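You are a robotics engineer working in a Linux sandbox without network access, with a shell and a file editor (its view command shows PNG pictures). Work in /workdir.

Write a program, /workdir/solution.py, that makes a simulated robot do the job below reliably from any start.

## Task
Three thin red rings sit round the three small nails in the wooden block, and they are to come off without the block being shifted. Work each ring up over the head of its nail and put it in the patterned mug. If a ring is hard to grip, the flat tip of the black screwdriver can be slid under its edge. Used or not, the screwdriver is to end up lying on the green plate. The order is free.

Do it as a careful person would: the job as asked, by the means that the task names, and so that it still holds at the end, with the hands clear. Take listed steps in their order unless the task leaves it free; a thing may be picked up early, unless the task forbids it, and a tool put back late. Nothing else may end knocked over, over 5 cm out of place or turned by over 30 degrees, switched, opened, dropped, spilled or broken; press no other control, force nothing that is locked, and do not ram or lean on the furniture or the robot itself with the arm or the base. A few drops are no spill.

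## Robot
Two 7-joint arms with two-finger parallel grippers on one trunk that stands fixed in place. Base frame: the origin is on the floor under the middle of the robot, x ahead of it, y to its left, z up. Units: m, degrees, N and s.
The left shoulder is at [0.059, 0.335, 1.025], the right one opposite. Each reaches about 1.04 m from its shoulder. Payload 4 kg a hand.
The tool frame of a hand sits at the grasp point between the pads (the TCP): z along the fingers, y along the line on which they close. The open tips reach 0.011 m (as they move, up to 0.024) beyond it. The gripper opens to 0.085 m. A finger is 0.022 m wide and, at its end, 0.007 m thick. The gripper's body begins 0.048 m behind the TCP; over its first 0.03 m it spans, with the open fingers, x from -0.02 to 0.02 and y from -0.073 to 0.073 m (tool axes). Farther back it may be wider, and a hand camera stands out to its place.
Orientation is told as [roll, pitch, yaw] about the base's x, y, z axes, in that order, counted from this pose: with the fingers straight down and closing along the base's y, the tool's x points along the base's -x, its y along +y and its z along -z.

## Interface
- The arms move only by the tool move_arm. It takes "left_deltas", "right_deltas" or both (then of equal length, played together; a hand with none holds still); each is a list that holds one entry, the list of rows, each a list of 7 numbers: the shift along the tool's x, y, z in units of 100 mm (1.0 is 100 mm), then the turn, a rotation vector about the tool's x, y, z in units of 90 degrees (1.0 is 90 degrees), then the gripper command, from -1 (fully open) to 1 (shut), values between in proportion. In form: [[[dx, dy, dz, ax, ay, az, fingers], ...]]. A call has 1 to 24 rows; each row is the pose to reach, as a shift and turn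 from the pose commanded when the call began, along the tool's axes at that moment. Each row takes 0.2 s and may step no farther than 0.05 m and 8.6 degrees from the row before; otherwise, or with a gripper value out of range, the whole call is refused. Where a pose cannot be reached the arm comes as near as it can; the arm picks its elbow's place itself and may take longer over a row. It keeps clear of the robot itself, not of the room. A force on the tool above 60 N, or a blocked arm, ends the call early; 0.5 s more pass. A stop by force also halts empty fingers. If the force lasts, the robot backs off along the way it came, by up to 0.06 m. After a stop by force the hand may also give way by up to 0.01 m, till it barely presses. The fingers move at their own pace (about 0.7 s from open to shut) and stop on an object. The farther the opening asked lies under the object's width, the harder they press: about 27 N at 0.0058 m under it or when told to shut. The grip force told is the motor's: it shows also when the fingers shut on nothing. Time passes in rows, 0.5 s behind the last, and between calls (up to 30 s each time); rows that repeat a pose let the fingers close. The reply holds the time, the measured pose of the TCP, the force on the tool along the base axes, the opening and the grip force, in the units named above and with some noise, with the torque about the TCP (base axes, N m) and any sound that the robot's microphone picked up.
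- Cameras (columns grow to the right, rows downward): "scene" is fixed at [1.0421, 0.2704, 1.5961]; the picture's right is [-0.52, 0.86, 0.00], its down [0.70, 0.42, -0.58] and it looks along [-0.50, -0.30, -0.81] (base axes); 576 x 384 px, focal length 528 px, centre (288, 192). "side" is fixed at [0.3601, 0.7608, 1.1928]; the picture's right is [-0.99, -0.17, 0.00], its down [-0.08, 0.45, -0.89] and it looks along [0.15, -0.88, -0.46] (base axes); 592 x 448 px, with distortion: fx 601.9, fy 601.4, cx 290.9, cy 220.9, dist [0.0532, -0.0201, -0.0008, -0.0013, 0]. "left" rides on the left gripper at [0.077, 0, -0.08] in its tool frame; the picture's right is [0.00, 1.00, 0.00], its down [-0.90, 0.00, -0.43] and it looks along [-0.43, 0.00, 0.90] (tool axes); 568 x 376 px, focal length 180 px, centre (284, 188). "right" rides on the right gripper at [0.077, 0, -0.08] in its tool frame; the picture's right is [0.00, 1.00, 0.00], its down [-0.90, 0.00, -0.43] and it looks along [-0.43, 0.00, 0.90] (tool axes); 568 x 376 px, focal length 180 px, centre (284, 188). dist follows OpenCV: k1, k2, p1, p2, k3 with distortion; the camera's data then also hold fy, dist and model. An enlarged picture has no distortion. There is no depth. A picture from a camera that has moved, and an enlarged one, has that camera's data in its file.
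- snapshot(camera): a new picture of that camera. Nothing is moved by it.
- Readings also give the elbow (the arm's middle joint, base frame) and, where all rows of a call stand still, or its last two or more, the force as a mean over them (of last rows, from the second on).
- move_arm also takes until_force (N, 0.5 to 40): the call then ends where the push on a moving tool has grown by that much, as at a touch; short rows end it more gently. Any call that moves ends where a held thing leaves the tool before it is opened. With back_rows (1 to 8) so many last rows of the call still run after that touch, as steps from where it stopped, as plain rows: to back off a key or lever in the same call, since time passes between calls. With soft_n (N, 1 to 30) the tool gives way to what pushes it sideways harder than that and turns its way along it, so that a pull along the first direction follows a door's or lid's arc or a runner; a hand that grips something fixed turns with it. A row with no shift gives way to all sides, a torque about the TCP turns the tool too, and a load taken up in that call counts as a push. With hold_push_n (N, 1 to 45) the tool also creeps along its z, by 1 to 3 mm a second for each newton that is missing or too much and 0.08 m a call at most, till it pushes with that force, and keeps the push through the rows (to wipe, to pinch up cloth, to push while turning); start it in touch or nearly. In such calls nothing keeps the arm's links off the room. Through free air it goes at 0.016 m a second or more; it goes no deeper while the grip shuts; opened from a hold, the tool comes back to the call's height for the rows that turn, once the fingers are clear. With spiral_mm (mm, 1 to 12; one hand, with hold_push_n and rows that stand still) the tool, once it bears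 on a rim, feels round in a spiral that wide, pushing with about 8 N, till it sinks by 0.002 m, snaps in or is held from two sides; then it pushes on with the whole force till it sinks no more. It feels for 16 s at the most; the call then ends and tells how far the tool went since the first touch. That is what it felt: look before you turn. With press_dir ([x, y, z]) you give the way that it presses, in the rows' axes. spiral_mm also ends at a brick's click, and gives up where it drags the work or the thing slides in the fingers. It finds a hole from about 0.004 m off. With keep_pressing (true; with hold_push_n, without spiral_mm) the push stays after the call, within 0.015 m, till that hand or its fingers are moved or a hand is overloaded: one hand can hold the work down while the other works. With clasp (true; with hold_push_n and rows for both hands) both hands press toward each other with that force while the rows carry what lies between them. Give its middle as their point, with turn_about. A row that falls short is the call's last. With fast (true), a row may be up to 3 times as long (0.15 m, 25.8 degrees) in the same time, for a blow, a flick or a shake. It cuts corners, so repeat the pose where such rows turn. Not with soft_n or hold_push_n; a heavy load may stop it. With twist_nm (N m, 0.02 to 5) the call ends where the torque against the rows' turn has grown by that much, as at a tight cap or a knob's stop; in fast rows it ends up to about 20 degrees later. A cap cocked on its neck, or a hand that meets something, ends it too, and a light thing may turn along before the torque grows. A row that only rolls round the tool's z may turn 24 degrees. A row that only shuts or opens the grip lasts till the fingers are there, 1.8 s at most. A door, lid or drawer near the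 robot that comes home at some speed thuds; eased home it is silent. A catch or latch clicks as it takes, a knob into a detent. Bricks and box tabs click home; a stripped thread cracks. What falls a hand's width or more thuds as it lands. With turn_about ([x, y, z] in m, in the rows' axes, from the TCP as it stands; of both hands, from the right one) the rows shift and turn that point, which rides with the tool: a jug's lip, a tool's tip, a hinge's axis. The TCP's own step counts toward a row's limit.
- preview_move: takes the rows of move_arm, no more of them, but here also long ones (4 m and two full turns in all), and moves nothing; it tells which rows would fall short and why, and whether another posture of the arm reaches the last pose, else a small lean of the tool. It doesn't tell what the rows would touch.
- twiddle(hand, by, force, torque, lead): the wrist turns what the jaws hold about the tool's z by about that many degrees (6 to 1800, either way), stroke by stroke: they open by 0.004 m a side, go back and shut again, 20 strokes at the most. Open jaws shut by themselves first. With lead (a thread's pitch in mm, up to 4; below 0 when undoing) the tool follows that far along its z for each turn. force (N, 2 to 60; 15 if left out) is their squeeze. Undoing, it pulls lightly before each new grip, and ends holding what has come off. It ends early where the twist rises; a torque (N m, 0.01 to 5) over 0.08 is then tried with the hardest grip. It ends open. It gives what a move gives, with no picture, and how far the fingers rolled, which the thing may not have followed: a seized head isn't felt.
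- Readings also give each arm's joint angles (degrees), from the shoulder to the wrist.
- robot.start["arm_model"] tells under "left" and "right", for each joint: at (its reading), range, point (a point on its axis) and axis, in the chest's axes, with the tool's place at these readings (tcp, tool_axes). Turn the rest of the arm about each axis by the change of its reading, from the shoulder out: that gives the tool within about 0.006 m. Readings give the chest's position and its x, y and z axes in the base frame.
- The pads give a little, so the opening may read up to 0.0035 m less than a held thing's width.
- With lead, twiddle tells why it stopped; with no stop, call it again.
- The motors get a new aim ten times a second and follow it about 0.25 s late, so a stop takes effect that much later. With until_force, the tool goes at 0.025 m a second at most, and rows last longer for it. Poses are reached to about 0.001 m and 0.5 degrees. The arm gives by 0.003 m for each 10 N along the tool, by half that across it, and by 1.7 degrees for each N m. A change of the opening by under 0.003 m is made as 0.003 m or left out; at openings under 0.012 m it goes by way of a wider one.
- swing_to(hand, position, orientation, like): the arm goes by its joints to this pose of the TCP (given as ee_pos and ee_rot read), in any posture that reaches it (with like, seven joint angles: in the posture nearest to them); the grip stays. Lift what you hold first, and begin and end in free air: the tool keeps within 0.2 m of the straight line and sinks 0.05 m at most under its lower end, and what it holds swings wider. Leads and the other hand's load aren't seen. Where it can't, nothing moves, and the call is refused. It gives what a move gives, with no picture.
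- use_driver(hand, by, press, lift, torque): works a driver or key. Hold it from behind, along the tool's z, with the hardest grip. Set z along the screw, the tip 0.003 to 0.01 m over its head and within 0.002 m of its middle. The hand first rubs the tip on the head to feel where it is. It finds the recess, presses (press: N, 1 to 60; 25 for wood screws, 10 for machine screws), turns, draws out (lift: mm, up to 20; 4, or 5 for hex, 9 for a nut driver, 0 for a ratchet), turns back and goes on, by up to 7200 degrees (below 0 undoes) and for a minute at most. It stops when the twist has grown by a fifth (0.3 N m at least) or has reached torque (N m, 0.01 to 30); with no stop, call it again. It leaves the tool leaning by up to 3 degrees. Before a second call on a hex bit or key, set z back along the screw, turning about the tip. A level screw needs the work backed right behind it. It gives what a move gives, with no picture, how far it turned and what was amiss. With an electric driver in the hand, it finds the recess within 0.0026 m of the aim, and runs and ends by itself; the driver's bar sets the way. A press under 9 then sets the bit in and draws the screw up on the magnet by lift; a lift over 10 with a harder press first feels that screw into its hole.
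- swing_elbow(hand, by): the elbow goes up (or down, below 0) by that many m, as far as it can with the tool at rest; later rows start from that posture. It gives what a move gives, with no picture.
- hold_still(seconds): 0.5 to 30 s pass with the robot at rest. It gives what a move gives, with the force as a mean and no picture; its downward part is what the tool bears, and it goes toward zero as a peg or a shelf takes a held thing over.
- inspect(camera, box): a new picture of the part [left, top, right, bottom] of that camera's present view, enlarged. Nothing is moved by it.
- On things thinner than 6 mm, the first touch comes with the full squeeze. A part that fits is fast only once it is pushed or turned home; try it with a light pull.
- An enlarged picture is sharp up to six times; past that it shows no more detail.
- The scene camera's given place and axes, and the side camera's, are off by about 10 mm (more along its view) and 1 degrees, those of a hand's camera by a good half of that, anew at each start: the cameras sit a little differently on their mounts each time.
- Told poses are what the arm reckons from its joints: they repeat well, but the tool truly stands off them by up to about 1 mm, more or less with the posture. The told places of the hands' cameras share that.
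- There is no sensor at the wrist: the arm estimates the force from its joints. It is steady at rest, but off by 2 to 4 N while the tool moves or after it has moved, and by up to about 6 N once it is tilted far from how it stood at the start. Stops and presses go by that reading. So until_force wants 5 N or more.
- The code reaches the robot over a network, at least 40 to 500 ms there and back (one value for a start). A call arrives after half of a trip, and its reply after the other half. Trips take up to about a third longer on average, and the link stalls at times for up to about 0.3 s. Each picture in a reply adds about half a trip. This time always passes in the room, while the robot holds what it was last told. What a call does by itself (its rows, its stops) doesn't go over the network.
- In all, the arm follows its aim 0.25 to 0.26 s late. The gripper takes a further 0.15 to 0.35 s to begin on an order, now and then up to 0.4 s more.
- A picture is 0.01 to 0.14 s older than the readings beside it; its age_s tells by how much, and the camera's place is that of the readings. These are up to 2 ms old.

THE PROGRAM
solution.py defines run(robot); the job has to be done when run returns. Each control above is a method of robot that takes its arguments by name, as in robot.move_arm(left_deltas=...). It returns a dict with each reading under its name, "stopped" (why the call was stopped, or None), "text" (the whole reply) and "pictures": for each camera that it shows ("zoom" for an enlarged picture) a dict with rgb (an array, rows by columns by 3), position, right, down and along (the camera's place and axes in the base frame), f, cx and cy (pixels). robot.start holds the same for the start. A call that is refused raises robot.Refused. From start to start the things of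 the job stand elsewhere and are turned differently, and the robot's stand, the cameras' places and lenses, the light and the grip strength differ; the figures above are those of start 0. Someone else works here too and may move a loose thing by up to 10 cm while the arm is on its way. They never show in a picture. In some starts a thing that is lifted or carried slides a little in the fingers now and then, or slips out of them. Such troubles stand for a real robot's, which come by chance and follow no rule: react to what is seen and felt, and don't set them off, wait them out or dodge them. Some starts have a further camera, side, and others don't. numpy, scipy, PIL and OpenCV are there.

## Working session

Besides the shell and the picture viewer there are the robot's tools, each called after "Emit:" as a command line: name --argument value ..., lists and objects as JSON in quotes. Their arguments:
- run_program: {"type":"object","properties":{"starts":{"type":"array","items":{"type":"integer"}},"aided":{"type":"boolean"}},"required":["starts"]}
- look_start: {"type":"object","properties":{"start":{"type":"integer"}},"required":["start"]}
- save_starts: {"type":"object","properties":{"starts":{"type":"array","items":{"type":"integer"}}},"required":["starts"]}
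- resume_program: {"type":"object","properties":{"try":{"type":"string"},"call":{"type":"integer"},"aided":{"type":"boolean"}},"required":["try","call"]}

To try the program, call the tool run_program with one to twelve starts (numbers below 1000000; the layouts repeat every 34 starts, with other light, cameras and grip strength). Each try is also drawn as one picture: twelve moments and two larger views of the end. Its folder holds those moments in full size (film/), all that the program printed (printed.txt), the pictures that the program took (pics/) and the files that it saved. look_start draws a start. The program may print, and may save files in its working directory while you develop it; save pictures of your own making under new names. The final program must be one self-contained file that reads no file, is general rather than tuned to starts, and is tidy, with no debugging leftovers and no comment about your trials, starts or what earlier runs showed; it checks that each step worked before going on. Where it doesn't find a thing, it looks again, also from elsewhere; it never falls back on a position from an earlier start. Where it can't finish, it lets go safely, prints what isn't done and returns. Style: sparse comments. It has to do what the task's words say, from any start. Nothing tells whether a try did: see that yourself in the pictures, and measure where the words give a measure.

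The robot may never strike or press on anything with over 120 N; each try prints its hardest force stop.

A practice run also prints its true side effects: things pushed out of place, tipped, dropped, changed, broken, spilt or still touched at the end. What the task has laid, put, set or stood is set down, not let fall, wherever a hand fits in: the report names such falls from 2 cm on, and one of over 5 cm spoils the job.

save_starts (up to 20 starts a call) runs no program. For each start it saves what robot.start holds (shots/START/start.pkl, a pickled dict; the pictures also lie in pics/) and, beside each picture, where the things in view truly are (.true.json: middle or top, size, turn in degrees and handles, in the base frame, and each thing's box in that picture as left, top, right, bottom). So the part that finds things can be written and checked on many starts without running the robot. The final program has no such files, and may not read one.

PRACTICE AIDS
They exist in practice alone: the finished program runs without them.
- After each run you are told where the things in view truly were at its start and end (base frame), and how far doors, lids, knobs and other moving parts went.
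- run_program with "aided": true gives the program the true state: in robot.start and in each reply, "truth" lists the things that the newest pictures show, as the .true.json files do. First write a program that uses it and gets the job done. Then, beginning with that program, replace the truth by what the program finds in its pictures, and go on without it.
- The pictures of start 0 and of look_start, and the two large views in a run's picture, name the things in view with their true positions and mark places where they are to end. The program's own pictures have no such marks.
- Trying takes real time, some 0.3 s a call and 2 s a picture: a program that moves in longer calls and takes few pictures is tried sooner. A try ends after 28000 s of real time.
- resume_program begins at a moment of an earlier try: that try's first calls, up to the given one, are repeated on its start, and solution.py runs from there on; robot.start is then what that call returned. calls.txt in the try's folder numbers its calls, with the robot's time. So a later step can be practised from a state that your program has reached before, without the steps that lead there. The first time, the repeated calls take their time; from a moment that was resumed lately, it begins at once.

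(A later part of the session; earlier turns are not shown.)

Emit:
run_program --starts '[106,71,82,84,72,74,75,76]' --aided true

```text
start 106: the program ran to its end; ended at 245 s after 143 calls; force stops 0; side effects: none; picture: runs/023_start106/film.png
truly, at the start (base frame, m): hose washer middle [0.36, -0.27, 0.749], turned 180.0 degrees; mug middle [0.715, -0.492, 0.698], turned -20.0 degrees; hose washer middle [0.36, -0.35, 0.749], turned 180.0 degrees; hose washer middle [0.36, -0.43, 0.749], turned -135.0 degrees; flat screwdriver middle [0.241, -0.368, 0.673], turned -102.0 degrees; plate middle [0.367, -0.672, 0.669], turned -84.0 degrees; kettle cord middle [0.638, -0.689, 0.787]; third nail middle [0.36, -0.43, 0.761], slid to 0.0 (shut 0.0, open 0.022); kettle plug middle [0.56, -0.801, 1.16], turned 180.0 degrees; first nail middle [0.36, -0.27, 0.761], slid to 0.0 (shut 0.0, open 0.022); kettle lid middle [0.784, -0.296, 0.873], turned to -0.0 degrees (shut 0.0, open 82.0); kettle switch middle [0.702, -0.222, 0.696], turned to 0.0 degrees (shut 0.0, open 14.0); second nail middle [0.36, -0.35, 0.761], slid to 0.0 (shut 0.0, open 0.022); plywood board middle [0.58, -0.45, 0.649], turned 180.0 degrees; blocking with nails middle [0.36, -0.35, 0.702], turned 180.0 degrees; kettle middle [0.757, -0.305, 0.772], turned -160.0 degrees
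truly, at the end (base frame, m): hose washer middle [0.699, -0.487, 0.673], turned 152.0 degrees; mug middle [0.714, -0.492, 0.698], turned -20.0 degrees; hose washer middle [0.699, -0.487, 0.669], turned 177.0 degrees; hose washer middle [0.698, -0.487, 0.666], turned 99.0 degrees; flat screwdriver middle [0.354, -0.665, 0.687], turned 151.0 degrees; plate middle [0.366, -0.672, 0.669], turned -85.0 degrees; second nail middle [0.36, -0.35, 0.761], slid to -0.0 (shut 0.0, open 0.022); first nail middle [0.36, -0.27, 0.761], slid to 0.0 (shut 0.0, open 0.022); third nail middle [0.36, -0.43, 0.761], slid to -0.0 (shut 0.0, open 0.022); blocking with nails middle [0.36, -0.35, 0.702], turned 180.0 degrees; soda cup middle [0.58, 0.525, 0.815], turned 180.0 degrees; takeout box middle [0.62, 0.31, 0.76], turned -90.0 degrees; kettle lid middle [0.784, -0.296, 0.873], turned to -0.0 degrees (shut 0.0, open 82.0)
truly, parts that move: third nail slides from 0 (shut) to 22 (open) mm: 0 at the start, 0 to 0 on the way, -0 at the end; first nail slides from 0 (shut) to 22 (open) mm: 0 at the start, 0 to 0 on the way, 0 at the end; kettle lid turns from 0 (shut) to 82 (open) degrees: -0 at the start, -0 to -0 on the way, -0 at the end; kettle switch turns from 0 (shut) to 14 (open) degrees: 0 at the start, 0 to 0 on the way, 0 at the end; second nail slides from 0 (shut) to 22 (open) mm: 0 at the start, 0 to 0 on the way, -0 at the end

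start 71: the program ran to its end; ended at 203 s after 164 calls; force stops 0; side effects: none; picture: runs/023_start71/film.png
truly, at the start (base frame, m): hose washer middle [0.481, 0.099, 0.749], turned -135.0 degrees; mug middle [0.741, 0.104, 0.698], turned 116.0 degrees; hose washer middle [0.537, 0.043, 0.749], turned -135.0 degrees; hose washer middle [0.594, -0.014, 0.749], turned -90.0 degrees; flat screwdriver middle [0.491, -0.058, 0.673], turned -46.0 degrees; plate middle [0.751, -0.188, 0.669], turned -134.0 degrees; first nail middle [0.481, 0.099, 0.761], slid to 0.0 (shut 0.0, open 0.022); kettle lid middle [0.799, 0.381, 0.873], turned to -0.0 degrees (shut 0.0, open 82.0); second nail middle [0.537, 0.043, 0.761], slid to 0.0 (shut 0.0, open 0.022); third nail middle [0.594, -0.014, 0.761], slid to 0.0 (shut 0.0, open 0.022); kettle switch middle [0.689, 0.375, 0.696], turned to 0.0 degrees (shut 0.0, open 14.0); kettle middle [0.786, 0.356, 0.772], turned -115.0 degrees; blocking with nails middle [0.537, 0.043, 0.702], turned -135.0 degrees; plywood board middle [0.764, 0.127, 0.649], turned -135.0 degrees; kettle base middle [0.799, 0.384, 0.669], turned -115.0 degrees
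truly, at the end (base frame, m): hose washer middle [0.752, 0.091, 0.672], turned -130.0 degrees; mug middle [0.742, 0.104, 0.698], turned 117.0 degrees; hose washer middle [0.751, 0.09, 0.668], turned -130.0 degrees; hose washer middle [0.741, 0.078, 0.666], turned -102.0 degrees; flat screwdriver middle [0.759, -0.178, 0.687], turned 61.0 degrees; plate middle [0.752, -0.187, 0.669], turned -135.0 degrees; first nail middle [0.481, 0.099, 0.761], slid to -0.0 (shut 0.0, open 0.022); second nail middle [0.537, 0.042, 0.761], slid to 0.0 (shut 0.0, open 0.022); kettle lid middle [0.798, 0.381, 0.873], turned to -0.0 degrees (shut 0.0, open 82.0)
truly, parts that move: first nail slides from 0 (shut) to 22 (open) mm: 0 at the start, 0 to 0 on the way, -0 at the end; kettle lid turns from 0 (shut) to 82 (open) degrees: -0 at the start, -0 to -0 on the way, -0 at the end; second nail slides from 0 (shut) to 22 (open) mm: 0 at the start, 0 to 0 on the way, 0 at the end; third nail slides from 0 (shut) to 22 (open) mm: 0 at the start, 0 to 0 on the way, 0 at the end; kettle switch turns from 0 (shut) to 14 (open) degrees: 0 at the start, 0 to 0 on the way, 0 at the end

start 82: the program ran to its end; ended at 235 s after 167 calls; force stops 0; side effects: none; picture: runs/023_start82/film.png
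truly, at the start (base frame, m): hose washer middle [0.481, 0.099, 0.749], turned -135.0 degrees; mug middle [0.582, 0.216, 0.698], turned 124.0 degrees; hose washer middle [0.537, 0.043, 0.749], turned -135.0 degrees; hose washer middle [0.594, -0.014, 0.749], turned -90.0 degrees; flat screwdriver middle [0.483, -0.063, 0.673], turned -65.0 degrees; plate middle [0.796, -0.169, 0.669], turned -109.0 degrees; first nail middle [0.481, 0.099, 0.761], slid to 0.0 (shut 0.0, open 0.022); second nail middle [0.537, 0.043, 0.761], slid to 0.0 (shut 0.0, open 0.022); third nail middle [0.594, -0.014, 0.761], slid to 0.0 (shut 0.0, open 0.022); blocking with nails middle [0.537, 0.043, 0.702], turned -135.0 degrees; kettle lid middle [0.799, 0.381, 0.873], turned to -0.0 degrees (shut 0.0, open 82.0); kettle switch middle [0.689, 0.375, 0.696], turned to 0.0 degrees (shut 0.0, open 14.0); kettle middle [0.786, 0.356, 0.772], turned -115.0 degrees; plywood board middle [0.764, 0.127, 0.649], turned -135.0 degrees
truly, at the end (base frame, m): hose washer middle [0.589, 0.202, 0.666], turned -148.0 degrees; mug middle [0.581, 0.215, 0.698], turned 124.0 degrees; hose washer middle [0.585, 0.201, 0.669], turned -104.0 degrees; hose washer middle [0.577, 0.192, 0.672], turned -90.0 degrees; flat screwdriver middle [0.8, -0.153, 0.687], turned 91.0 degrees; plate middle [0.796, -0.169, 0.669], turned -109.0 degrees; first nail middle [0.481, 0.099, 0.761], slid to -0.0 (shut 0.0, open 0.022); second nail middle [0.537, 0.043, 0.761], slid to 0.0 (shut 0.0, open 0.022); kettle lid middle [0.798, 0.381, 0.873], turned to -0.0 degrees (shut 0.0, open 82.0)
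truly, parts that move: first nail slides from 0 (shut) to 22 (open) mm: 0 at the start, 0 to 0 on the way, -0 at the end; second nail slides from 0 (shut) to 22 (open) mm: 0 at the start, 0 to 0 on the way, 0 at the end; third nail slides from 0 (shut) to 22 (open) mm: 0 at the start, 0 to 0 on the way, -0 at the end; kettle lid turns from 0 (shut) to 82 (open) degrees: -0 at the start, -0 to -0 on the way, -0 at the end; kettle switch turns from 0 (shut) to 14 (open) degrees: 0 at the start, 0 to 0 on the way, 0 at the end; microwave time dial turns from 0 (shut) to 330 (open) degrees: -0 at the start, -0 to -0 on the way, -0 at the end
[54] MOVED t=75.9 flat screwdriver [0.793, -0.154, 0.689] 92.0 -> [0.8, -0.154, 0.687] 91.0

start 84: the program ran to its end; ended at 214 s after 158 calls; force stops 0; side effects: none; picture: runs/023_start84/film.png
truly, at the start (base frame, m): hose washer middle [0.516, 0.064, 0.749], turned -135.0 degrees; mug middle [0.567, 0.23, 0.698], turned -3.0 degrees; hose washer middle [0.573, 0.007, 0.749], turned -135.0 degrees; hose washer middle [0.629, -0.049, 0.749], turned -90.0 degrees; flat screwdriver middle [0.501, -0.054, 0.673], turned -51.0 degrees; plate middle [0.829, -0.185, 0.669], turned 136.0 degrees; third nail middle [0.629, -0.049, 0.761], slid to 0.0 (shut 0.0, open 0.022); second nail middle [0.573, 0.007, 0.761], slid to 0.0 (shut 0.0, open 0.022); kettle lid middle [0.834, 0.345, 0.873], turned to -0.0 degrees (shut 0.0, open 82.0); first nail middle [0.516, 0.064, 0.761], slid to 0.0 (shut 0.0, open 0.022); kettle switch middle [0.724, 0.339, 0.696], turned to 0.0 degrees (shut 0.0, open 14.0); blocking with nails middle [0.573, 0.007, 0.702], turned -135.0 degrees; kettle middle [0.822, 0.32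, 0.772], turned -115.0 degrees; kettle base middle [0.835, 0.349, 0.669], turned -115.0 degrees
truly, at the end (base frame, m): hose washer middle [0.55, 0.232, 0.666], turned -138.0 degrees; mug middle [0.566, 0.23, 0.698], turned -4.0 degrees; hose washer middle [0.551, 0.232, 0.669], turned -126.0 degrees; hose washer middle [0.55, 0.233, 0.673], turned -67.0 degrees; flat screwdriver middle [0.834, -0.19, 0.688], turned -29.0 degrees; plate middle [0.829, -0.186, 0.669], turned 136.0 degrees; first nail middle [0.516, 0.064, 0.761], slid to 0.0 (shut 0.0, open 0.022); takeout box middle [0.29, 0.658, 0.76], turned -45.0 degrees
truly, parts that move: third nail slides from 0 (shut) to 22 (open) mm: 0 at the start, 0 to 0 on the way, -0 at the end; second nail slides from 0 (shut) to 22 (open) mm: 0 at the start, 0 to 0 on the way, -0 at the end; kettle lid turns from 0 (shut) to 82 (open) degrees: -0 at the start, -0 to -0 on the way, -0 at the end; first nail slides from 0 (shut) to 22 (open) mm: 0 at the start, 0 to 0 on the way, 0 at the end; kettle switch turns from 0 (shut) to 14 (open) degrees: 0 at the start, 0 to 0 on the way, 0 at the end; microwave time dial turns from 0 (shut) to 330 (open) degrees: -0 at the start, -0 to -0 on the way, -0 at the end
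[48] MOVED t=64.6 flat screwdriver [0.836, -0.186, 0.689] -29.0 -> [0.834, -0.19, 0.688] -29.0

start 72: the program ran to its end; ended at 526 s after 555 calls; force stops 0; side effects: none; picture: runs/023_start72/film.png
truly, at the start (base frame, m): hose washer middle [0.36, -0.27, 0.749], turned 180.0 degrees; mug middle [0.715, -0.492, 0.698], turned -20.0 degrees; hose washer middle [0.36, -0.35, 0.749], turned 180.0 degrees; hose washer middle [0.36, -0.43, 0.749], turned -135.0 degrees; flat screwdriver middle [0.241, -0.368, 0.673], turned -102.0 degrees; plate middle [0.367, -0.672, 0.669], turned -84.0 degrees; kettle plug middle [0.56, -0.801, 1.16], turned 180.0 degrees; kettle cord middle [0.638, -0.689, 0.787]; first nail middle [0.36, -0.27, 0.761], slid to 0.0 (shut 0.0, open 0.022); third nail middle [0.36, -0.43, 0.761], slid to 0.0 (shut 0.0, open 0.022); second nail middle [0.36, -0.35, 0.761], slid to 0.0 (shut 0.0, open 0.022); microwave time dial middle [0.473, 0.126, 0.597], turned to -0.0 degrees (shut 0.0, open 330.0); blocking with nails middle [0.36, -0.35, 0.702], turned 180.0 degrees; plywood board middle [0.58, -0.45, 0.649], turned 180.0 degrees
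truly, at the end (base frame, m): hose washer middle [0.72, -0.5, 0.676], turned 100.0 degrees; mug middle [0.715, -0.492, 0.698], turned -20.0 degrees; hose washer middle [0.702, -0.488, 0.669], turned 168.0 degrees; hose washer middle [0.7, -0.486, 0.666], turned -108.0 degrees; flat screwdriver middle [0.235, -0.27, 0.673], turned -102.0 degrees; plate middle [0.367, -0.672, 0.669], turned -84.0 degrees; second nail middle [0.359, -0.352, 0.761], slid to -0.0 (shut 0.0, open 0.022); first nail middle [0.36, -0.272, 0.761], slid to 0.0 (shut 0.0, open 0.022); third nail middle [0.359, -0.432, 0.761], slid to -0.0 (shut 0.0, open 0.022); blocking with nails middle [0.359, -0.352, 0.702], turned 180.0 degrees; soda cup middle [0.58, 0.525, 0.815], turned 180.0 degrees; takeout box middle [0.62, 0.31, 0.76], turned -90.0 degrees; kettle lid middle [0.784, -0.295, 0.873], turned to -0.0 degrees (shut 0.0, open 82.0)
truly, parts that move: first nail slides from 0 (shut) to 22 (open) mm: 0 at the start, 0 to 0 on the way, 0 at the end; third nail slides from 0 (shut) to 22 (open) mm: 0 at the start, 0 to 0 on the way, -0 at the end; second nail slides from 0 (shut) to 22 (open) mm: 0 at the start, 0 to 0 on the way, -0 at the end; microwave time dial turns from 0 (shut) to 330 (open) degrees: -0 at the start, -0 to -0 on the way, -0 at the end; kettle lid turns from 0 (shut) to 82 (open) degrees: -0 at the start, -0 to -0 on the way, -0 at the end; kettle switch turns from 0 (shut) to 14 (open) degrees: 0 at the start, 0 to 0 on the way, 0 at the end; microwave start button slides from 0 (shut) to 2 (open) mm: -0 at the start, -0 to -0 on the way, -0 at the end
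[37] MOVED t=40.5 flat screwdriver [0.241, -0.368, 0.673] -102.0 -> [0.233, -0.294, 0.673] -102.0
[38] MOVED t=44.0 flat screwdriver [0.233, -0.294, 0.673] -102.0 -> [0.232, -0.281, 0.673] -102.0
[38] Setback: the fingers met something on the way to the handle.
[74] Setback: the right arm has no clear way.
[86] Setback: the right arm has no clear way.
[98] Setback: the right arm has no clear way.
[110] Setback: the right arm has no clear way.
[122] Setback: the right arm has no clear way.
[134] Setback: the right arm has no clear way.
[146] Setback: the right arm has no clear way.
[158] Setback: the right arm has no clear way.
[170] Setback: the right arm has no clear way.
[196] Setback: the right arm stopped: stopped in row 10 (right hand): the held thing left the tool; the commanded pose is now the measured one.
[221] Setback: the ring caught on the nail's head.
[245] Setback: the ring caught on the nail's head.
[269] Setback: the ring caught on the nail's head.
[293] Setback: the ring caught on the nail's head.
[317] Setback: the ring caught on the nail's head.
[341] Setback: the ring caught on the nail's head.
[422] Setback: the right arm stopped: stopped in row 5 (right hand): the held thing left the tool; the commanded pose is now the measured one.
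[501] Setback: the right arm has no clear way.
[513] Setback: the right arm has no clear way.
[525] Setback: the right arm has no clear way.
[537] Setback: the right arm has no clear way.
[549] Setback: the right arm has no clear way.
[555] Not sure: a ring slipped and was not found again. It may have fallen into the mug.
[555] Not done: the screwdriver is not known to lie on the plate.

start 74: the program ran to its end; ended at 232 s after 201 calls; force stops 0; side effects: none; picture: runs/023_start74/film.png
truly, at the start (base frame, m): hose washer middle [0.516, 0.134, 0.749], turned -135.0 degrees; mug middle [0.538, 0.323, 0.698], turned 5.0 degrees; hose washer middle [0.573, 0.078, 0.749], turned -135.0 degrees; hose washer middle [0.629, 0.021, 0.749], turned -90.0 degrees; flat screwdriver middle [0.465, 0.018, 0.673], turned -60.0 degrees; plate middle [0.783, -0.182, 0.669], turned -40.0 degrees; third nail middle [0.629, 0.021, 0.761], slid to 0.0 (shut 0.0, open 0.022); second nail middle [0.573, 0.078, 0.761], slid to 0.0 (shut 0.0, open 0.022); first nail middle [0.516, 0.134, 0.761], slid to 0.0 (shut 0.0, open 0.022); blocking with nails middle [0.573, 0.078, 0.702], turned -135.0 degrees; kettle lid middle [0.834, 0.416, 0.873], turned to -0.0 degrees (shut 0.0, open 82.0); kettle switch middle [0.724, 0.41, 0.696], turned to 0.0 degrees (shut 0.0, open 14.0)
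truly, at the end (base frame, m): hose washer middle [0.536, 0.327, 0.666], turned 177.0 degrees; mug middle [0.537, 0.323, 0.698], turned 6.0 degrees; hose washer middle [0.507, 0.327, 0.666], turned -100.0 degrees; hose washer middle [0.513, 0.313, 0.668], turned -39.0 degrees; flat screwdriver middle [0.8, -0.179, 0.687], turned 16.0 degrees; plate middle [0.783, -0.182, 0.669], turned -40.0 degrees; first nail middle [0.516, 0.135, 0.761], slid to 0.0 (shut 0.0, open 0.022); second nail middle [0.572, 0.078, 0.761], slid to 0.0 (shut 0.0, open 0.022)
truly, parts that move: third nail slides from 0 (shut) to 22 (open) mm: 0 at the start, 0 to 0 on the way, -0 at the end; second nail slides from 0 (shut) to 22 (open) mm: 0 at the start, 0 to 0 on the way, 0 at the end; first nail slides from 0 (shut) to 22 (open) mm: 0 at the start, 0 to 0 on the way, 0 at the end; kettle lid turns from 0 (shut) to 82 (open) degrees: -0 at the start, -0 to -0 on the way, -0 at the end; kettle switch turns from 0 (shut) to 14 (open) degrees: 0 at the start, 0 to 0 on the way, 0 at the end; microwave time dial turns from 0 (shut) to 330 (open) degrees: -0 at the start, -0 to -0 on the way, -0 at the end; microwave start button slides from 0 (shut) to 2 (open) mm: -0 at the start, -0 to -0 on the way, -0 at the end
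[52] MOVED t=42.3 flat screwdriver [0.465, 0.018, 0.673] -60.0 -> [0.429, 0.065, 0.673] -61.0
[55] MOVED t=46.9 flat screwdriver [0.429, 0.065, 0.673] -61.0 -> [0.436, 0.07, 0.673] -58.0
[56] Setback: the screwdriver is no longer where it was.
[91] MOVED t=93.8 flat screwdriver [0.798, -0.174, 0.689] 17.0 -> [0.799, -0.179, 0.687] 16.0

start 75: the program ran to its end; ended at 241 s after 157 calls; force stops 0; side effects: none; picture: runs/023_start75/film.png
truly, at the start (base frame, m): hose washer middle [0.481, 0.099, 0.749], turned -135.0 degrees; mug middle [0.603, 0.203, 0.698], turned 93.0 degrees; hose washer middle [0.537, 0.043, 0.749], turned -135.0 degrees; hose washer middle [0.594, -0.014, 0.749], turned -90.0 degrees; flat screwdriver middle [0.462, -0.055, 0.673], turned 120.0 degrees; plate middle [0.735, -0.22, 0.669], turned -51.0 degrees; first nail middle [0.481, 0.099, 0.761], slid to 0.0 (shut 0.0, open 0.022); second nail middle [0.537, 0.043, 0.761], slid to 0.0 (shut 0.0, open 0.022); third nail middle [0.594, -0.014, 0.761], slid to 0.0 (shut 0.0, open 0.022); blocking with nails middle [0.537, 0.043, 0.702], turned -135.0 degrees; kettle lid middle [0.799, 0.381, 0.873], turned to -0.0 degrees (shut 0.0, open 82.0); kettle switch middle [0.689, 0.375, 0.696], turned to 0.0 degrees (shut 0.0, open 14.0); kettle middle [0.786, 0.356, 0.772], turned -115.0 degrees; plywood board middle [0.764, 0.127, 0.649], turned -135.0 degrees
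truly, at the end (base frame, m): hose washer middle [0.603, 0.189, 0.666], turned -152.0 degrees; mug middle [0.603, 0.204, 0.698], turned 93.0 degrees; hose washer middle [0.602, 0.189, 0.669], turned -118.0 degrees; hose washer middle [0.604, 0.19, 0.673], turned -75.0 degrees; flat screwdriver middle [0.738, -0.206, 0.687], turned 75.0 degrees; plate middle [0.733, -0.221, 0.669], turned -52.0 degrees; first nail middle [0.481, 0.099, 0.761], slid to 0.0 (shut 0.0, open 0.022); second nail middle [0.537, 0.043, 0.761], slid to -0.0 (shut 0.0, open 0.022); kettle lid middle [0.799, 0.381, 0.873], turned to -0.0 degrees (shut 0.0, open 82.0)
truly, parts that move: first nail slides from 0 (shut) to 22 (open) mm: 0 at the start, 0 to 0 on the way, 0 at the end; second nail slides from 0 (shut) to 22 (open) mm: 0 at the start, 0 to 0 on the way, -0 at the end; third nail slides from 0 (shut) to 22 (open) mm: 0 at the start, 0 to 0 on the way, -0 at the end; kettle lid turns from 0 (shut) to 82 (open) degrees: -0 at the start, -0 to -0 on the way, -0 at the end; kettle switch turns from 0 (shut) to 14 (open) degrees: 0 at the start, 0 to 0 on the way, 0 at the end; microwave time dial turns from 0 (shut) to 330 (open) degrees: -0 at the start, -0 to -0 on the way, -0 at the end

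start 76: the program ran to its end; ended at 212 s after 158 calls; force stops 0; side effects: none; picture: runs/023_start76/film.png
truly, at the start (base frame, m): hose washer middle [0.445, 0.134, 0.749], turned -135.0 degrees; mug middle [0.517, 0.217, 0.698], turned -29.0 degrees; hose washer middle [0.502, 0.078, 0.749], turned -135.0 degrees; hose washer middle [0.559, 0.021, 0.749], turned -90.0 degrees; flat screwdriver middle [0.474, -0.05, 0.673], turned -45.0 degrees; plate middle [0.769, -0.137, 0.669], turned 132.0 degrees; first nail middle [0.445, 0.134, 0.761], slid to 0.0 (shut 0.0, open 0.022); kettle lid middle [0.763, 0.416, 0.873], turned to -0.0 degrees (shut 0.0, open 82.0); second nail middle [0.502, 0.078, 0.761], slid to 0.0 (shut 0.0, open 0.022); kettle switch middle [0.653, 0.41, 0.696], turned to 0.0 degrees (shut 0.0, open 14.0); kettle middle [0.751, 0.391, 0.772], turned -115.0 degrees; third nail middle [0.559, 0.021, 0.761], slid to 0.0 (shut 0.0, open 0.022); blocking with nails middle [0.502, 0.078, 0.702], turned -135.0 degrees; plywood board middle [0.728, 0.163, 0.649], turned -135.0 degrees; kettle base middle [0.764, 0.419, 0.669], turned -115.0 degrees
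truly, at the end (base frame, m): hose washer middle [0.502, 0.225, 0.666], turned -137.0 degrees; mug middle [0.517, 0.218, 0.698], turned -30.0 degrees; hose washer middle [0.502, 0.226, 0.669], turned -125.0 degrees; hose washer middle [0.503, 0.226, 0.673], turned -67.0 degrees; flat screwdriver middle [0.777, -0.14, 0.688], turned 0.0 degrees; plate middle [0.77, -0.138, 0.669], turned 133.0 degrees; first nail middle [0.445, 0.135, 0.761], slid to 0.0 (shut 0.0, open 0.022); second nail middle [0.502, 0.078, 0.761], slid to -0.0 (shut 0.0, open 0.022); blocking with nails middle [0.502, 0.078, 0.702], turned -135.0 degrees; kettle switch middle [0.653, 0.41, 0.696], turned to 0.0 degrees (shut 0.0, open 14.0)
truly, parts that move: first nail slides from 0 (shut) to 22 (open) mm: 0 at the start, 0 to 0 on the way, 0 at the end; kettle lid turns from 0 (shut) to 82 (open) degrees: -0 at the start, -0 to -0 on the way, -0 at the end; second nail slides from 0 (shut) to 22 (open) mm: 0 at the start, 0 to 0 on the way, -0 at the end; kettle switch turns from 0 (shut) to 14 (open) degrees: 0 at the start, 0 to 0 on the way, 0 at the end; third nail slides from 0 (shut) to 22 (open) mm: 0 at the start, 0 to 0 on the way, -0 at the end; microwave time dial turns from 0 (shut) to 330 (open) degrees: -0 at the start, -0 to -0 on the way, -0 at the end
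```

```bash
cd /workdir && ls && wc -l src/*.py && cat src/a_head.py src/c_arm.py
```

```text
build.sh
ds.py
ed.py
ev.py
exp
fv.py
hv.py
lg.sh
mont.py
nd.py
old_driver.txt
pics
runs
shots
solution.py
src
start0
summ.py
summ2.py
summ3.py
t1.py
t10.py
t11.py
t12.py
t13.py
t14.py
t15.py
t16.py
t17.py
t18.py
t19.py
t2.py
t20.py
t3.py
t4.py
t5.py
t6.py
t7.py
t8.py
t9.py
tile.py
v
  150 src/a_head.py
  337 src/b_vision.py
  124 src/c_arm.py
  180 src/d_bench.py
  376 src/e_job.py
   92 src/z_dev.py
 1259 total
"""Lay the screwdriver on the plate, and lift the three rings off their nails into the mug."""
import heapq
from collections import namedtuple
from contextlib import suppress
from itertools import combinations, islice, product

import cv2
import numpy as np
from numpy.linalg import norm
from scipy.ndimage import gaussian_filter
from scipy.optimize import least_squares
from scipy.spatial import ConvexHull
from scipy.spatial.transform import Rotation

# Sizes of the things, in metres. Angles are in degrees throughout.
RING_R, RING_H = 0.0125, 0.0035
NAIL_H, HEAD_R, NAIL_PITCH = 0.0235, 0.0042, 0.08
BLOCK_L, BLOCK_W, BLOCK_H = 0.26, 0.089, 0.089
MUG_R, MUG_BORE, MUG_H = 0.034, 0.0308, 0.081
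PLATE_R, PLATE_H = 0.115, 0.022
PLATE_PROFILE = ([0.058, 0.075, PLATE_R], [0.006, 0.016, PLATE_H])
# The screwdriver's origin is the place where it is gripped; its x runs toward the tip.
HANDLE_R, DRIVER_MIDDLE, DRIVER_TIP = 0.0158, 0.06, 0.167
HANDLE_PROFILE = ([-0.047, -0.04, -0.01, 0.02, 0.037, 0.05, 0.058],
                  [0.009, 0.0145, HANDLE_R, 0.0145, 0.0112, 0.012, 0.008])

MAX_OPENING, WRIST_LENGTH, WRIST_RANGE, ROLL_RANGE = 0.085, 0.31, (0.24, 0.72), 165
RING_OPEN, RING_GRIP, RING_RELEASE, RING_RIDE = 0.036, 0.020, 0.029, 0.0013
DRIVER_OPEN, DRIVER_OFFSET, DRIVER_REST = 0.046, 0.048, 0.029
UP = np.array([0.0, 0.0, 1.0])
DOWN = np.diag([-1.0, 1.0, -1.0])

Pose = namedtuple("Pose", "p R")
Outline = namedtuple("Outline", "points normals thickness")
Fit = namedtuple("Fit", "p yaw growth support", defaults=(0.0, 0.0, 0.0))
Kind = namedtuple("Kind", "name height radius scores find")


class Setback(Exception):
    """A step did not work; it may be tried again."""


class NoWay(Setback):
    """The arm in use cannot get there."""


def turn(yaw=0.0, pitch=0.0, roll=0.0):
    return Rotation.from_euler("xyz", [roll, pitch, yaw], degrees=True).as_matrix()


def tilt(lean):
    return Rotation.from_rotvec([lean[1], -lean[0], 0.0], degrees=True).as_matrix()


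def facing(stance):
    """The hand's orientation for a stance: its yaw, and the fingers' lean toward x and y."""
    return tilt(stance[1:]) @ turn(stance[0]) @ DOWN


def stance_of(R):
    level = norm(R[:2, 2])
    lean = R[:2, 2] * np.degrees(np.arctan2(level, -R[2, 2])) / max(level, 1e-9)
    return np.append(heading(-tilt(lean).T @ R[:, 0]), lean)


def angle_between(a, b):
    return np.degrees(np.arccos(np.clip((np.trace(a.T @ b) - 1) / 2, -1.0, 1.0)))


def wrap(angle):
    return (angle + 180.0) % 360.0 - 180.0


def heading(v):
    return np.degrees(np.arctan2(v[1], v[0]))


def at_height(p, z):
    return np.array([p[0], p[1], z])


def apart(a, b):
    return norm(np.subtract(a, b)[..., :2], axis=-1)


def shifted(pose, by):
    return Pose(pose.p + by, pose.R)


def raised_to(pose, z):
    return Pose(at_height(pose.p, z), pose.R)


def backed(pose, by):
    return shifted(pose, -by * pose.R[:, 2])


def backed_to(pose, z):
    return backed(pose, (pose.p[2] - z) / pose.R[2, 2])


def placed(points, pose):
    return points @ pose.R.T + pose.p


def spokes(n):
    a = np.arange(n) * 2 * np.pi / n
    return np.stack([np.cos(a), np.sin(a), np.zeros(n)], axis=1)


def box_points(low, high, n=3):
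    return np.array(list(product(*(np.linspace(a, b, n) for a, b in zip(low, high)))))


def tip_reach(opening):
    """How far the fingertips stand beyond the TCP; they swing forward as they close."""
    return np.sqrt(0.0575 ** 2 - (0.037 - (MAX_OPENING - opening) / 2) ** 2) - 0.033


def hand_parts(opening):
    """Surface points of the hand in its tool frame, as a list of convex parts."""
    tip, gap = tip_reach(opening), opening / 2
    # Sections through a finger: z, inner y, outer y, half width.
    pad = [(tip, gap, gap + 0.007, 0.011), (tip - 0.004, gap, gap + 0.014, 0.011),
           (tip - 0.036, gap, gap + 0.015, 0.011)]
    links = [(tip - 0.037, gap + 0.005, gap + 0.024, 0.014), (tip - 0.051, gap, gap + 0.032, 0.019),
             (-0.075, 0.01, 0.068, 0.02)]
    parts = []
    for sections, side in product((pad, links), (-1, 1)):
        levels = np.vstack([np.linspace(a, b, 2 + int((a[0] - b[0]) / 0.007))
                            for a, b in zip(sections, sections[1:])])
        parts.append(np.array([(x, side * y, z) for z, inner, outer, half in levels
                               for x in (-half, 0, half) for y in (inner, outer)]))
    parts.append(box_points((-0.02, -0.03, -0.075), (0.02, 0.03, -0.048)))
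    return parts


def hand_points(opening):
    wrist = [0.047 * spokes(12) - z * UP for z in np.arange(0.08, 0.36, 0.03)]
    cameras = [box_points((0.06, -0.018, -0.12), (0.102, 0.018, -0.074)),
               box_points((0.04, -0.047, -0.19), (0.088, 0.047, -0.14)),
               box_points((-0.068, -0.022, -0.14), (-0.04, 0.022, -0.085))]
    return np.vstack(hand_parts(opening) + wrist + cameras)


def driver_points(slide):
    """Surface points of a screwdriver that may have slid this far along itself."""
    girth = spokes(8)[:, [2, 0, 1]]
    return np.vstack([girth * np.interp(x, *HANDLE_PROFILE, right=0.004) + [x, 0, 0]
                      for x in np.linspace(HANDLE_PROFILE[0][0] - slide, DRIVER_TIP + slide, 26)])


class Arm:
    def __init__(self, robot, name):
        self.robot, self.name = robot, name
        self.read(robot.start)
        model = robot.start["arm_model"][name]
        self.shoulder = np.add(robot.start["chest position"], model["point"][1])
        self.roll_sign = np.sign(model["axis"][6][2])
        self.lens = robot.start["pictures"][name]
        eye, axes = camera_pose(self.lens, np.zeros(6))
        self.mount = Pose((eye - self.pose.p) @ self.pose.R, self.pose.R.T @ axes)
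        self.fix = None
        self.opening = MAX_OPENING
        self.load = None
        self.balks = 0

    def read(self, reply):
        R = turn(*reply[f"{self.name}_ee_rot"][::-1]) @ DOWN
        self.pose = Pose(np.array(reply[f"{self.name}_ee_pos"]), R)
        self.width = reply[f"{self.name}_grip_width"]
        self.roll = reply[f"{self.name}_joint angles"][6]
        return reply

    def view(self, picture):
        hand = [placed(part, self.pose) for part in hand_parts(min(self.width, MAX_OPENING))]
        return View(picture, self.fix, hand)

    def look(self, centre=None, half=0.0):
        """The hand camera's whole view, or its enlargement of a level square about `centre`."""
        if centre is None:
            return self.view(self.robot.snapshot(camera=self.name)["pictures"][self.name])
        axes = self.pose.R @ self.mount.R
        told = dict(zip(("right", "down", "along"), axes.T), position=placed(self.mount.p, self.pose))
        pixels = View({**self.lens, **told}, self.fix).project(centre + half * spokes(16))
        size = np.array(self.lens["rgb"].shape[1::-1])
        low, high = np.clip(pixels.min(axis=0), 0, size), np.clip(pixels.max(axis=0), 0, size)
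        extent = np.maximum(high - low, 64)
        low = np.clip((low + high - extent) / 2, 0, size - extent)
        box = [int(v) for v in np.append(low, low + extent)]
        return self.view(self.robot.inspect(camera=self.name, box=box)["pictures"]["zoom"])

    def wrist(self, pose):
        return backed(pose, WRIST_LENGTH).p - self.shoulder

    def twist(self, pose):
        return stance_of(pose.R)[0] - heading(self.wrist(pose))

    def roll_at(self, pose):
        """Roughly where the last joint would stand at this pose."""
        return wrap(self.roll + self.roll_sign * (self.twist(pose) - self.twist(self.pose)))

    def effort(self, poses):
        """A cost for going through these poses; infinite beyond the arm's range."""
        spans = [norm(self.wrist(pose)) for pose in poses]
        slack = min(min(spans) - WRIST_RANGE[0], WRIST_RANGE[1] - max(spans))
        if slack < 0:
            return np.inf
        rolls = np.array([self.roll] + [self.roll_at(pose) for pose in poses])
        spare = ROLL_RANGE - np.abs(rolls[1:]).max()
        if spare < 0:
            return np.inf
        return np.abs(np.diff(rolls)).sum() / 200 + max(0, 1 - spare / 30) + max(0, 1 - slack / 0.04)

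    def route(self, poses, step):
        """Small steps through the poses, turning the way round that the last joint allows."""
        steps = []
        for a, b in zip([self.pose] + poses, poses):
            start = stance_of(a.R)
            change = stance_of(b.R) - start
            swing = wrap(heading(self.wrist(b)) - heading(self.wrist(a)))
            change[0] = self.roll_sign * (self.roll_at(b) - self.roll_at(a)) + swing
            n = int(max(norm(b.p - a.p) / step, norm(change) / 7)) + 1
            steps += [Pose(a.p + t * (b.p - a.p), facing(start + t * change))
                      for t in np.linspace(0, 1, n + 1)[1:]]
        return steps

    def rows(self, poses):
        p, R = self.pose
        grip = 1 - 2 * self.opening / MAX_OPENING
        rows = [[*(pose.p - p) @ R * 10, *Rotation.from_matrix(R.T @ pose.R).as_rotvec(degrees=True) / 90,
                 grip] for pose in poses]
        return {f"{self.name}_deltas": [np.array(rows).tolist()]}

    def can_follow(self, poses):
        steps = self.route(poses, 0.03)
        reply = self.robot.preview_move(**self.rows(steps[::-(len(steps) // 24 + 1)][::-1]))
        return "every row is in reach" in reply["text"]

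    def move(self, poses, step=0.04, guard=None):
        """Go through the poses. With a guard force, stop at a touch and tell whether there was one."""
        steps = self.route(poses, step)
        options = {"until_force": guard} if guard else {}
        for first in range(0, len(steps), 23):
            reply = self.read(self.robot.move_arm(**self.rows(steps[first:first + 23]), **options))
            if guard and "as much as was asked" in (reply["stopped"] or ""):
                return True
            if reply["stopped"]:
                raise Setback(f"the {self.name} arm stopped: {reply['stopped']}")
            goal = steps[:first + 23][-1]
            if norm(goal.p - self.pose.p) > 0.006 or angle_between(goal.R, self.pose.R) > 2.5:
                raise Setback(f"the {self.name} arm fell short")
        return False

    def feel(self, goal, step, guard, due=0.005):
        """Move to the goal and tell whether something was met. A touch before it is due has to repeat."""
        last = goal.p
        while self.move([goal], step, guard):
            if norm(self.pose.p - goal.p) < due or norm(self.pose.p - last) < 0.003:
                return True
            last = self.pose.p
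        return False

    def set_fingers(self, opening):
        self.opening = opening
        self.read(self.robot.move_arm(**self.rows([self.pose] * 3)))

    def grips(self):
        """Whether something keeps the fingers apart."""
        return self.width > max(self.opening + 0.0015, 0.015)

    def check_load(self):
        if self.load and not self.grips():
            raise Setback(f"the {self.load} slipped out of the fingers")
```

```bash
cd /workdir && cat src/d_bench.py
```

```text
def disc_distance(points, centre, radius, top):
    return np.hypot(np.maximum(apart(points, centre) - radius, 0), np.maximum(points[:, 2] - top, 0))


class Bench:
    """What is known of the things on the table, and the choice of hand poses among them."""

    def __init__(self):
        self.table = 0.0
        self.places = {}
        self.rings = []

    @property
    def cruise(self):
        """A height of the TCP at which the hand passes over all the job's things."""
        return self.table + BLOCK_H + 0.078

    def set_block(self, rings):
        self.table = rings[0, 2] - RING_H / 2 - BLOCK_H
        self.places[BLOCK] = Fit(rings.mean(axis=0), heading(rings[2] - rings[0]))

    def spot(self, kind):
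        p = self.places[kind].p
        return at_height(p, (self.ground(p) if kind is DRIVER else self.table) + kind.height)

    def frame(self, kind):
        return Pose(self.spot(kind), turn(self.places[kind].yaw))

    def nails(self):
        return placed(np.outer([-1, 0, 1], [NAIL_PITCH, 0, 0]), self.frame(BLOCK))

    def ground(self, p):
        return self.table + np.interp(apart(p, self.places[PLATE].p), *PLATE_PROFILE, right=0.0)

    def off_block(self, points):
        top, R = self.frame(BLOCK)
        half = np.array([BLOCK_L, BLOCK_W, BLOCK_H]) / 2
        return norm(np.maximum(np.abs((points - top) @ R + half * UP) - half, 0), axis=-1)

    def ring_place(self, view, pixel):
        """Where a ring seen at this pixel lies: on the block, the plate or the table."""
        p = view.onto(pixel, self.table + BLOCK_H + RING_H / 2)
        if self.off_block(p) > RING_H:
            for _ in range(3):
                p = view.onto(pixel, self.ground(p) + RING_H / 2)
        return p

    def clearance(self, points, ignore):
        points = points[points[:, 2] < self.cruise]
        mug, (grip, R) = self.spot(MUG), self.frame(DRIVER)
        gaps = [self.off_block(points), disc_distance(points, mug, MUG_R, mug[2]),
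                disc_distance(points, mug, MUG_R + 0.03, mug[2] - 0.01)]
        gaps += [disc_distance(points, nail, HEAD_R, nail[2] + NAIL_H) for nail in self.nails()]
        gaps += [disc_distance(points, ring.p, RING_R, ring.p[2] + RING_H) for ring in self.rings]
        over_plate = apart(points, self.places[PLATE].p) < PLATE_R + 0.003
        if ignore is not DRIVER:
            local = (points - grip) @ R
            along = np.clip(local[:, 0], HANDLE_PROFILE[0][0], DRIVER_TIP)
            gaps.append(norm(local - np.outer(along, [1, 0, 0]), axis=1)
                        - np.interp(along, *HANDLE_PROFILE, right=0.004))
        gaps.append(np.where(over_plate, points[:, 2] - self.ground(points), 1.0))
        return np.min(gaps, initial=1.0)

    def known_room(self, arm):
        """Half-planes bounding the area spanned by the shoulder and the things: beyond it may be a wall."""
        corners = [placed(block_outline().points, self.frame(BLOCK)), self.spot(MUG) + MUG_R * spokes(8),
                   self.spot(PLATE) + PLATE_R * spokes(16), arm.shoulder + 0.15 * spokes(6),
                   self.spot(DRIVER) + 0.05 * spokes(6)]
        return ConvexHull(np.vstack(corners)[:, :2]).equations

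    def transit(self, arm, poses):
        """Up, across and down to the first pose, then straight on through the others."""
        if apart(arm.pose.p, poses[0].p) < 0.03:
            return poses
        z = min(max(arm.pose.p[2], poses[0].p[2]), self.cruise)
        low = [pose for pose in (arm.pose, poses[0]) if pose.p[2] < z - 0.005]
        return [raised_to(pose, z) for pose in low] + poses

    def choose(self, arm, options, body, ignore=None):
        """Of (cost, poses) options, the best that the arm can follow with room around `body`."""
        room = self.known_room(arm)
        queue = [(cost + arm.effort(poses), i, False, poses) for i, (cost, poses) in enumerate(options)]
        queue = [entry for entry in queue if np.isfinite(entry[0])]
        heapq.heapify(queue)
        refused = []
        while queue and len(refused) < 12:
            cost, i, weighed, poses = heapq.heappop(queue)
            if any(angle_between(R, poses[-1].R) < 10 for R in refused):
                continue
            way = self.transit(arm, poses)
            if weighed:
                if arm.can_follow(way):
                    return poses
                refused.append(poses[-1].R)
                continue
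            end = placed(body, poses[-1])
            gap = self.clearance(end, ignore)
            if gap > 0.002:
                gap = self.clearance(np.vstack([placed(body, pose) for pose in arm.route(way, 0.02)]), ignore)
            if gap > 0.002:
                outside = (end[:, :2] @ room[:, :2].T + room[:, 2]).max()
                cost += max(0, 0.008 - gap) / 0.002 + max(0, outside) / 0.03
                heapq.heappush(queue, (cost, i, True, poses))
        raise NoWay(f"the {arm.name} arm has no clear way")

    def vantage(self, arm, point, z, stance=None):
        """A pose at height z from which the hand camera sees the point."""
        options = []
        for option in product(range(-180, 180, 20), range(-32, 33, 8), range(-32, 33, 8)):
            if norm(option[1:]) > 36:
                continue
            R = facing(option)
            off = np.subtract(option, option[:1] + (0, 0) if stance is None else stance)
            pose = backed_to(Pose(point - 0.045 * R[:, 0], R), z)
            options.append((abs(wrap(off[0])) / 20 + norm(off[1:]) / 8, [pose]))
        return self.choose(arm, options, hand_points(arm.width))

    def rest_plan(self, arm):
        """A pose high up in front of the arm's own shoulder."""
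        options = [(abs(x - 0.33) / 0.05 + lean / 15,
                    [Pose(at_height(arm.shoulder + [x, 0, 0], self.table + 0.385), facing((yaw, lean, 0)))])
                   for x, yaw, lean in product((0.33, 0.39), range(-180, 180, 20), (0, 15))]
        return self.choose(arm, options, hand_points(arm.width))

    def ring_plan(self, arm, ring):
        """Poses over a ring and just short of the surface under it, with both fingertips level."""
        fingers, options = hand_points(RING_OPEN), []
        yaws = range(0, 360, 10) if ring.yaw is None else ring.yaw + np.array([80, 90, 100, 260, 270, 280])
        for yaw, pitch in product(yaws, (-10, -6, -3, 0, 3, 6, 10, 15, 22)):
            R = turn(yaw, pitch) @ DOWN
            pinch = np.array([-0.005 * np.clip(pitch / 10, -1, 1), 0, tip_reach(2 * RING_R)])
            z = ring.p[2] - RING_H / 2 + 0.008 - (fingers @ R[2]).min()
            p = ring.p - R @ pinch
            options.append((abs(pitch) / 5, [Pose(at_height(p, self.cruise), R), Pose(at_height(p, z), R)]))
        return self.choose(arm, options, fingers)

    def mug_plan(self, arm):
        """Poses with the mug in full view, and with the fingertips just above its mouth."""
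        mouth, options = self.spot(MUG), []
        for yaw, pitch in product(range(0, 360, 10), range(-8, 25, 4)):
            R = turn(yaw, pitch) @ DOWN
            centre = mouth - 0.006 * R[:, 2]
            hover = backed_to(Pose(centre - 0.025 * R[:, 0], R), self.cruise)
            options.append((abs(pitch) / 8, [hover, Pose(at_height(centre, mouth[2] + 0.038), R)]))
        return self.choose(arm, options, hand_points(arm.width))

    def driver_plan(self, arm):
        """Poses over the handle and astride it, the fingertips as deep as the table allows."""
        (grip, level), fingers, options = self.frame(DRIVER), hand_points(DRIVER_OPEN), []
        for flip, roll, pitch in product((0, 180), range(-30, 31, 3), range(-15, 51, 5)):
            R = level @ turn(flip, 0, roll) @ turn(0, pitch) @ DOWN
            pose = backed_to(Pose(grip, R), grip[2] - HANDLE_R + 0.0035 - (fingers @ R[2]).min())
            depth = tip_reach(2 * HANDLE_R) - norm(pose.p - grip)
            if depth > 0.001:
                cost = max(0, 0.012 - depth) / 0.003 + abs(roll) / 15 + abs(pitch) / 15
                options.append((cost, [backed_to(pose, self.cruise), pose]))
        return self.choose(arm, options, fingers, DRIVER)

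    def plate_plan(self, arm, held):
        """A low way round the block to the plate for a screwdriver that sits at `held` in the tool frame."""
        along, options = self.frame(BLOCK).R[:, 0], []
        for yaw, roll, pitch in product(range(0, 360, 15), range(-20, 21, 5), (0, -4)):
            R = turn(yaw, pitch, roll) @ held.R.T
            p = self.spot(PLATE) - DRIVER_OFFSET * turn(yaw)[:, 0]
            ready = Pose(at_height(p, self.table + DRIVER_REST + 0.014) - R @ held.p, R)
            if not np.isfinite(arm.effort([ready])):
                continue
            for rise, share in ((0.026, 0.0), (0.026, 0.7), (0.026, 1.0), (0.06, 0.0), (0.115, 0.0)):
                hover = shifted(ready, rise * UP)
                corner = arm.pose.p + share * along * (along @ (hover.p - arm.pose.p))
                cost = abs(roll) / 8 + abs(pitch) / 4 + share / 2 + rise / 0.03
                options.append((cost, [Pose(at_height(corner, hover.p[2]), arm.pose.R), hover, ready]))
        body = np.vstack([hand_points(arm.width), placed(driver_points(0.02), held)])
        return self.choose(arm, options, body, DRIVER)

    def driver_on_plate(self):
        ends = placed(np.outer([-0.03, DRIVER_MIDDLE, DRIVER_TIP - 0.03], [1, 0, 0]), self.frame(DRIVER))
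        return np.all(apart(ends, self.spot(PLATE)) < [PLATE_R, PLATE_R / 2, PLATE_R + 0.01])
```

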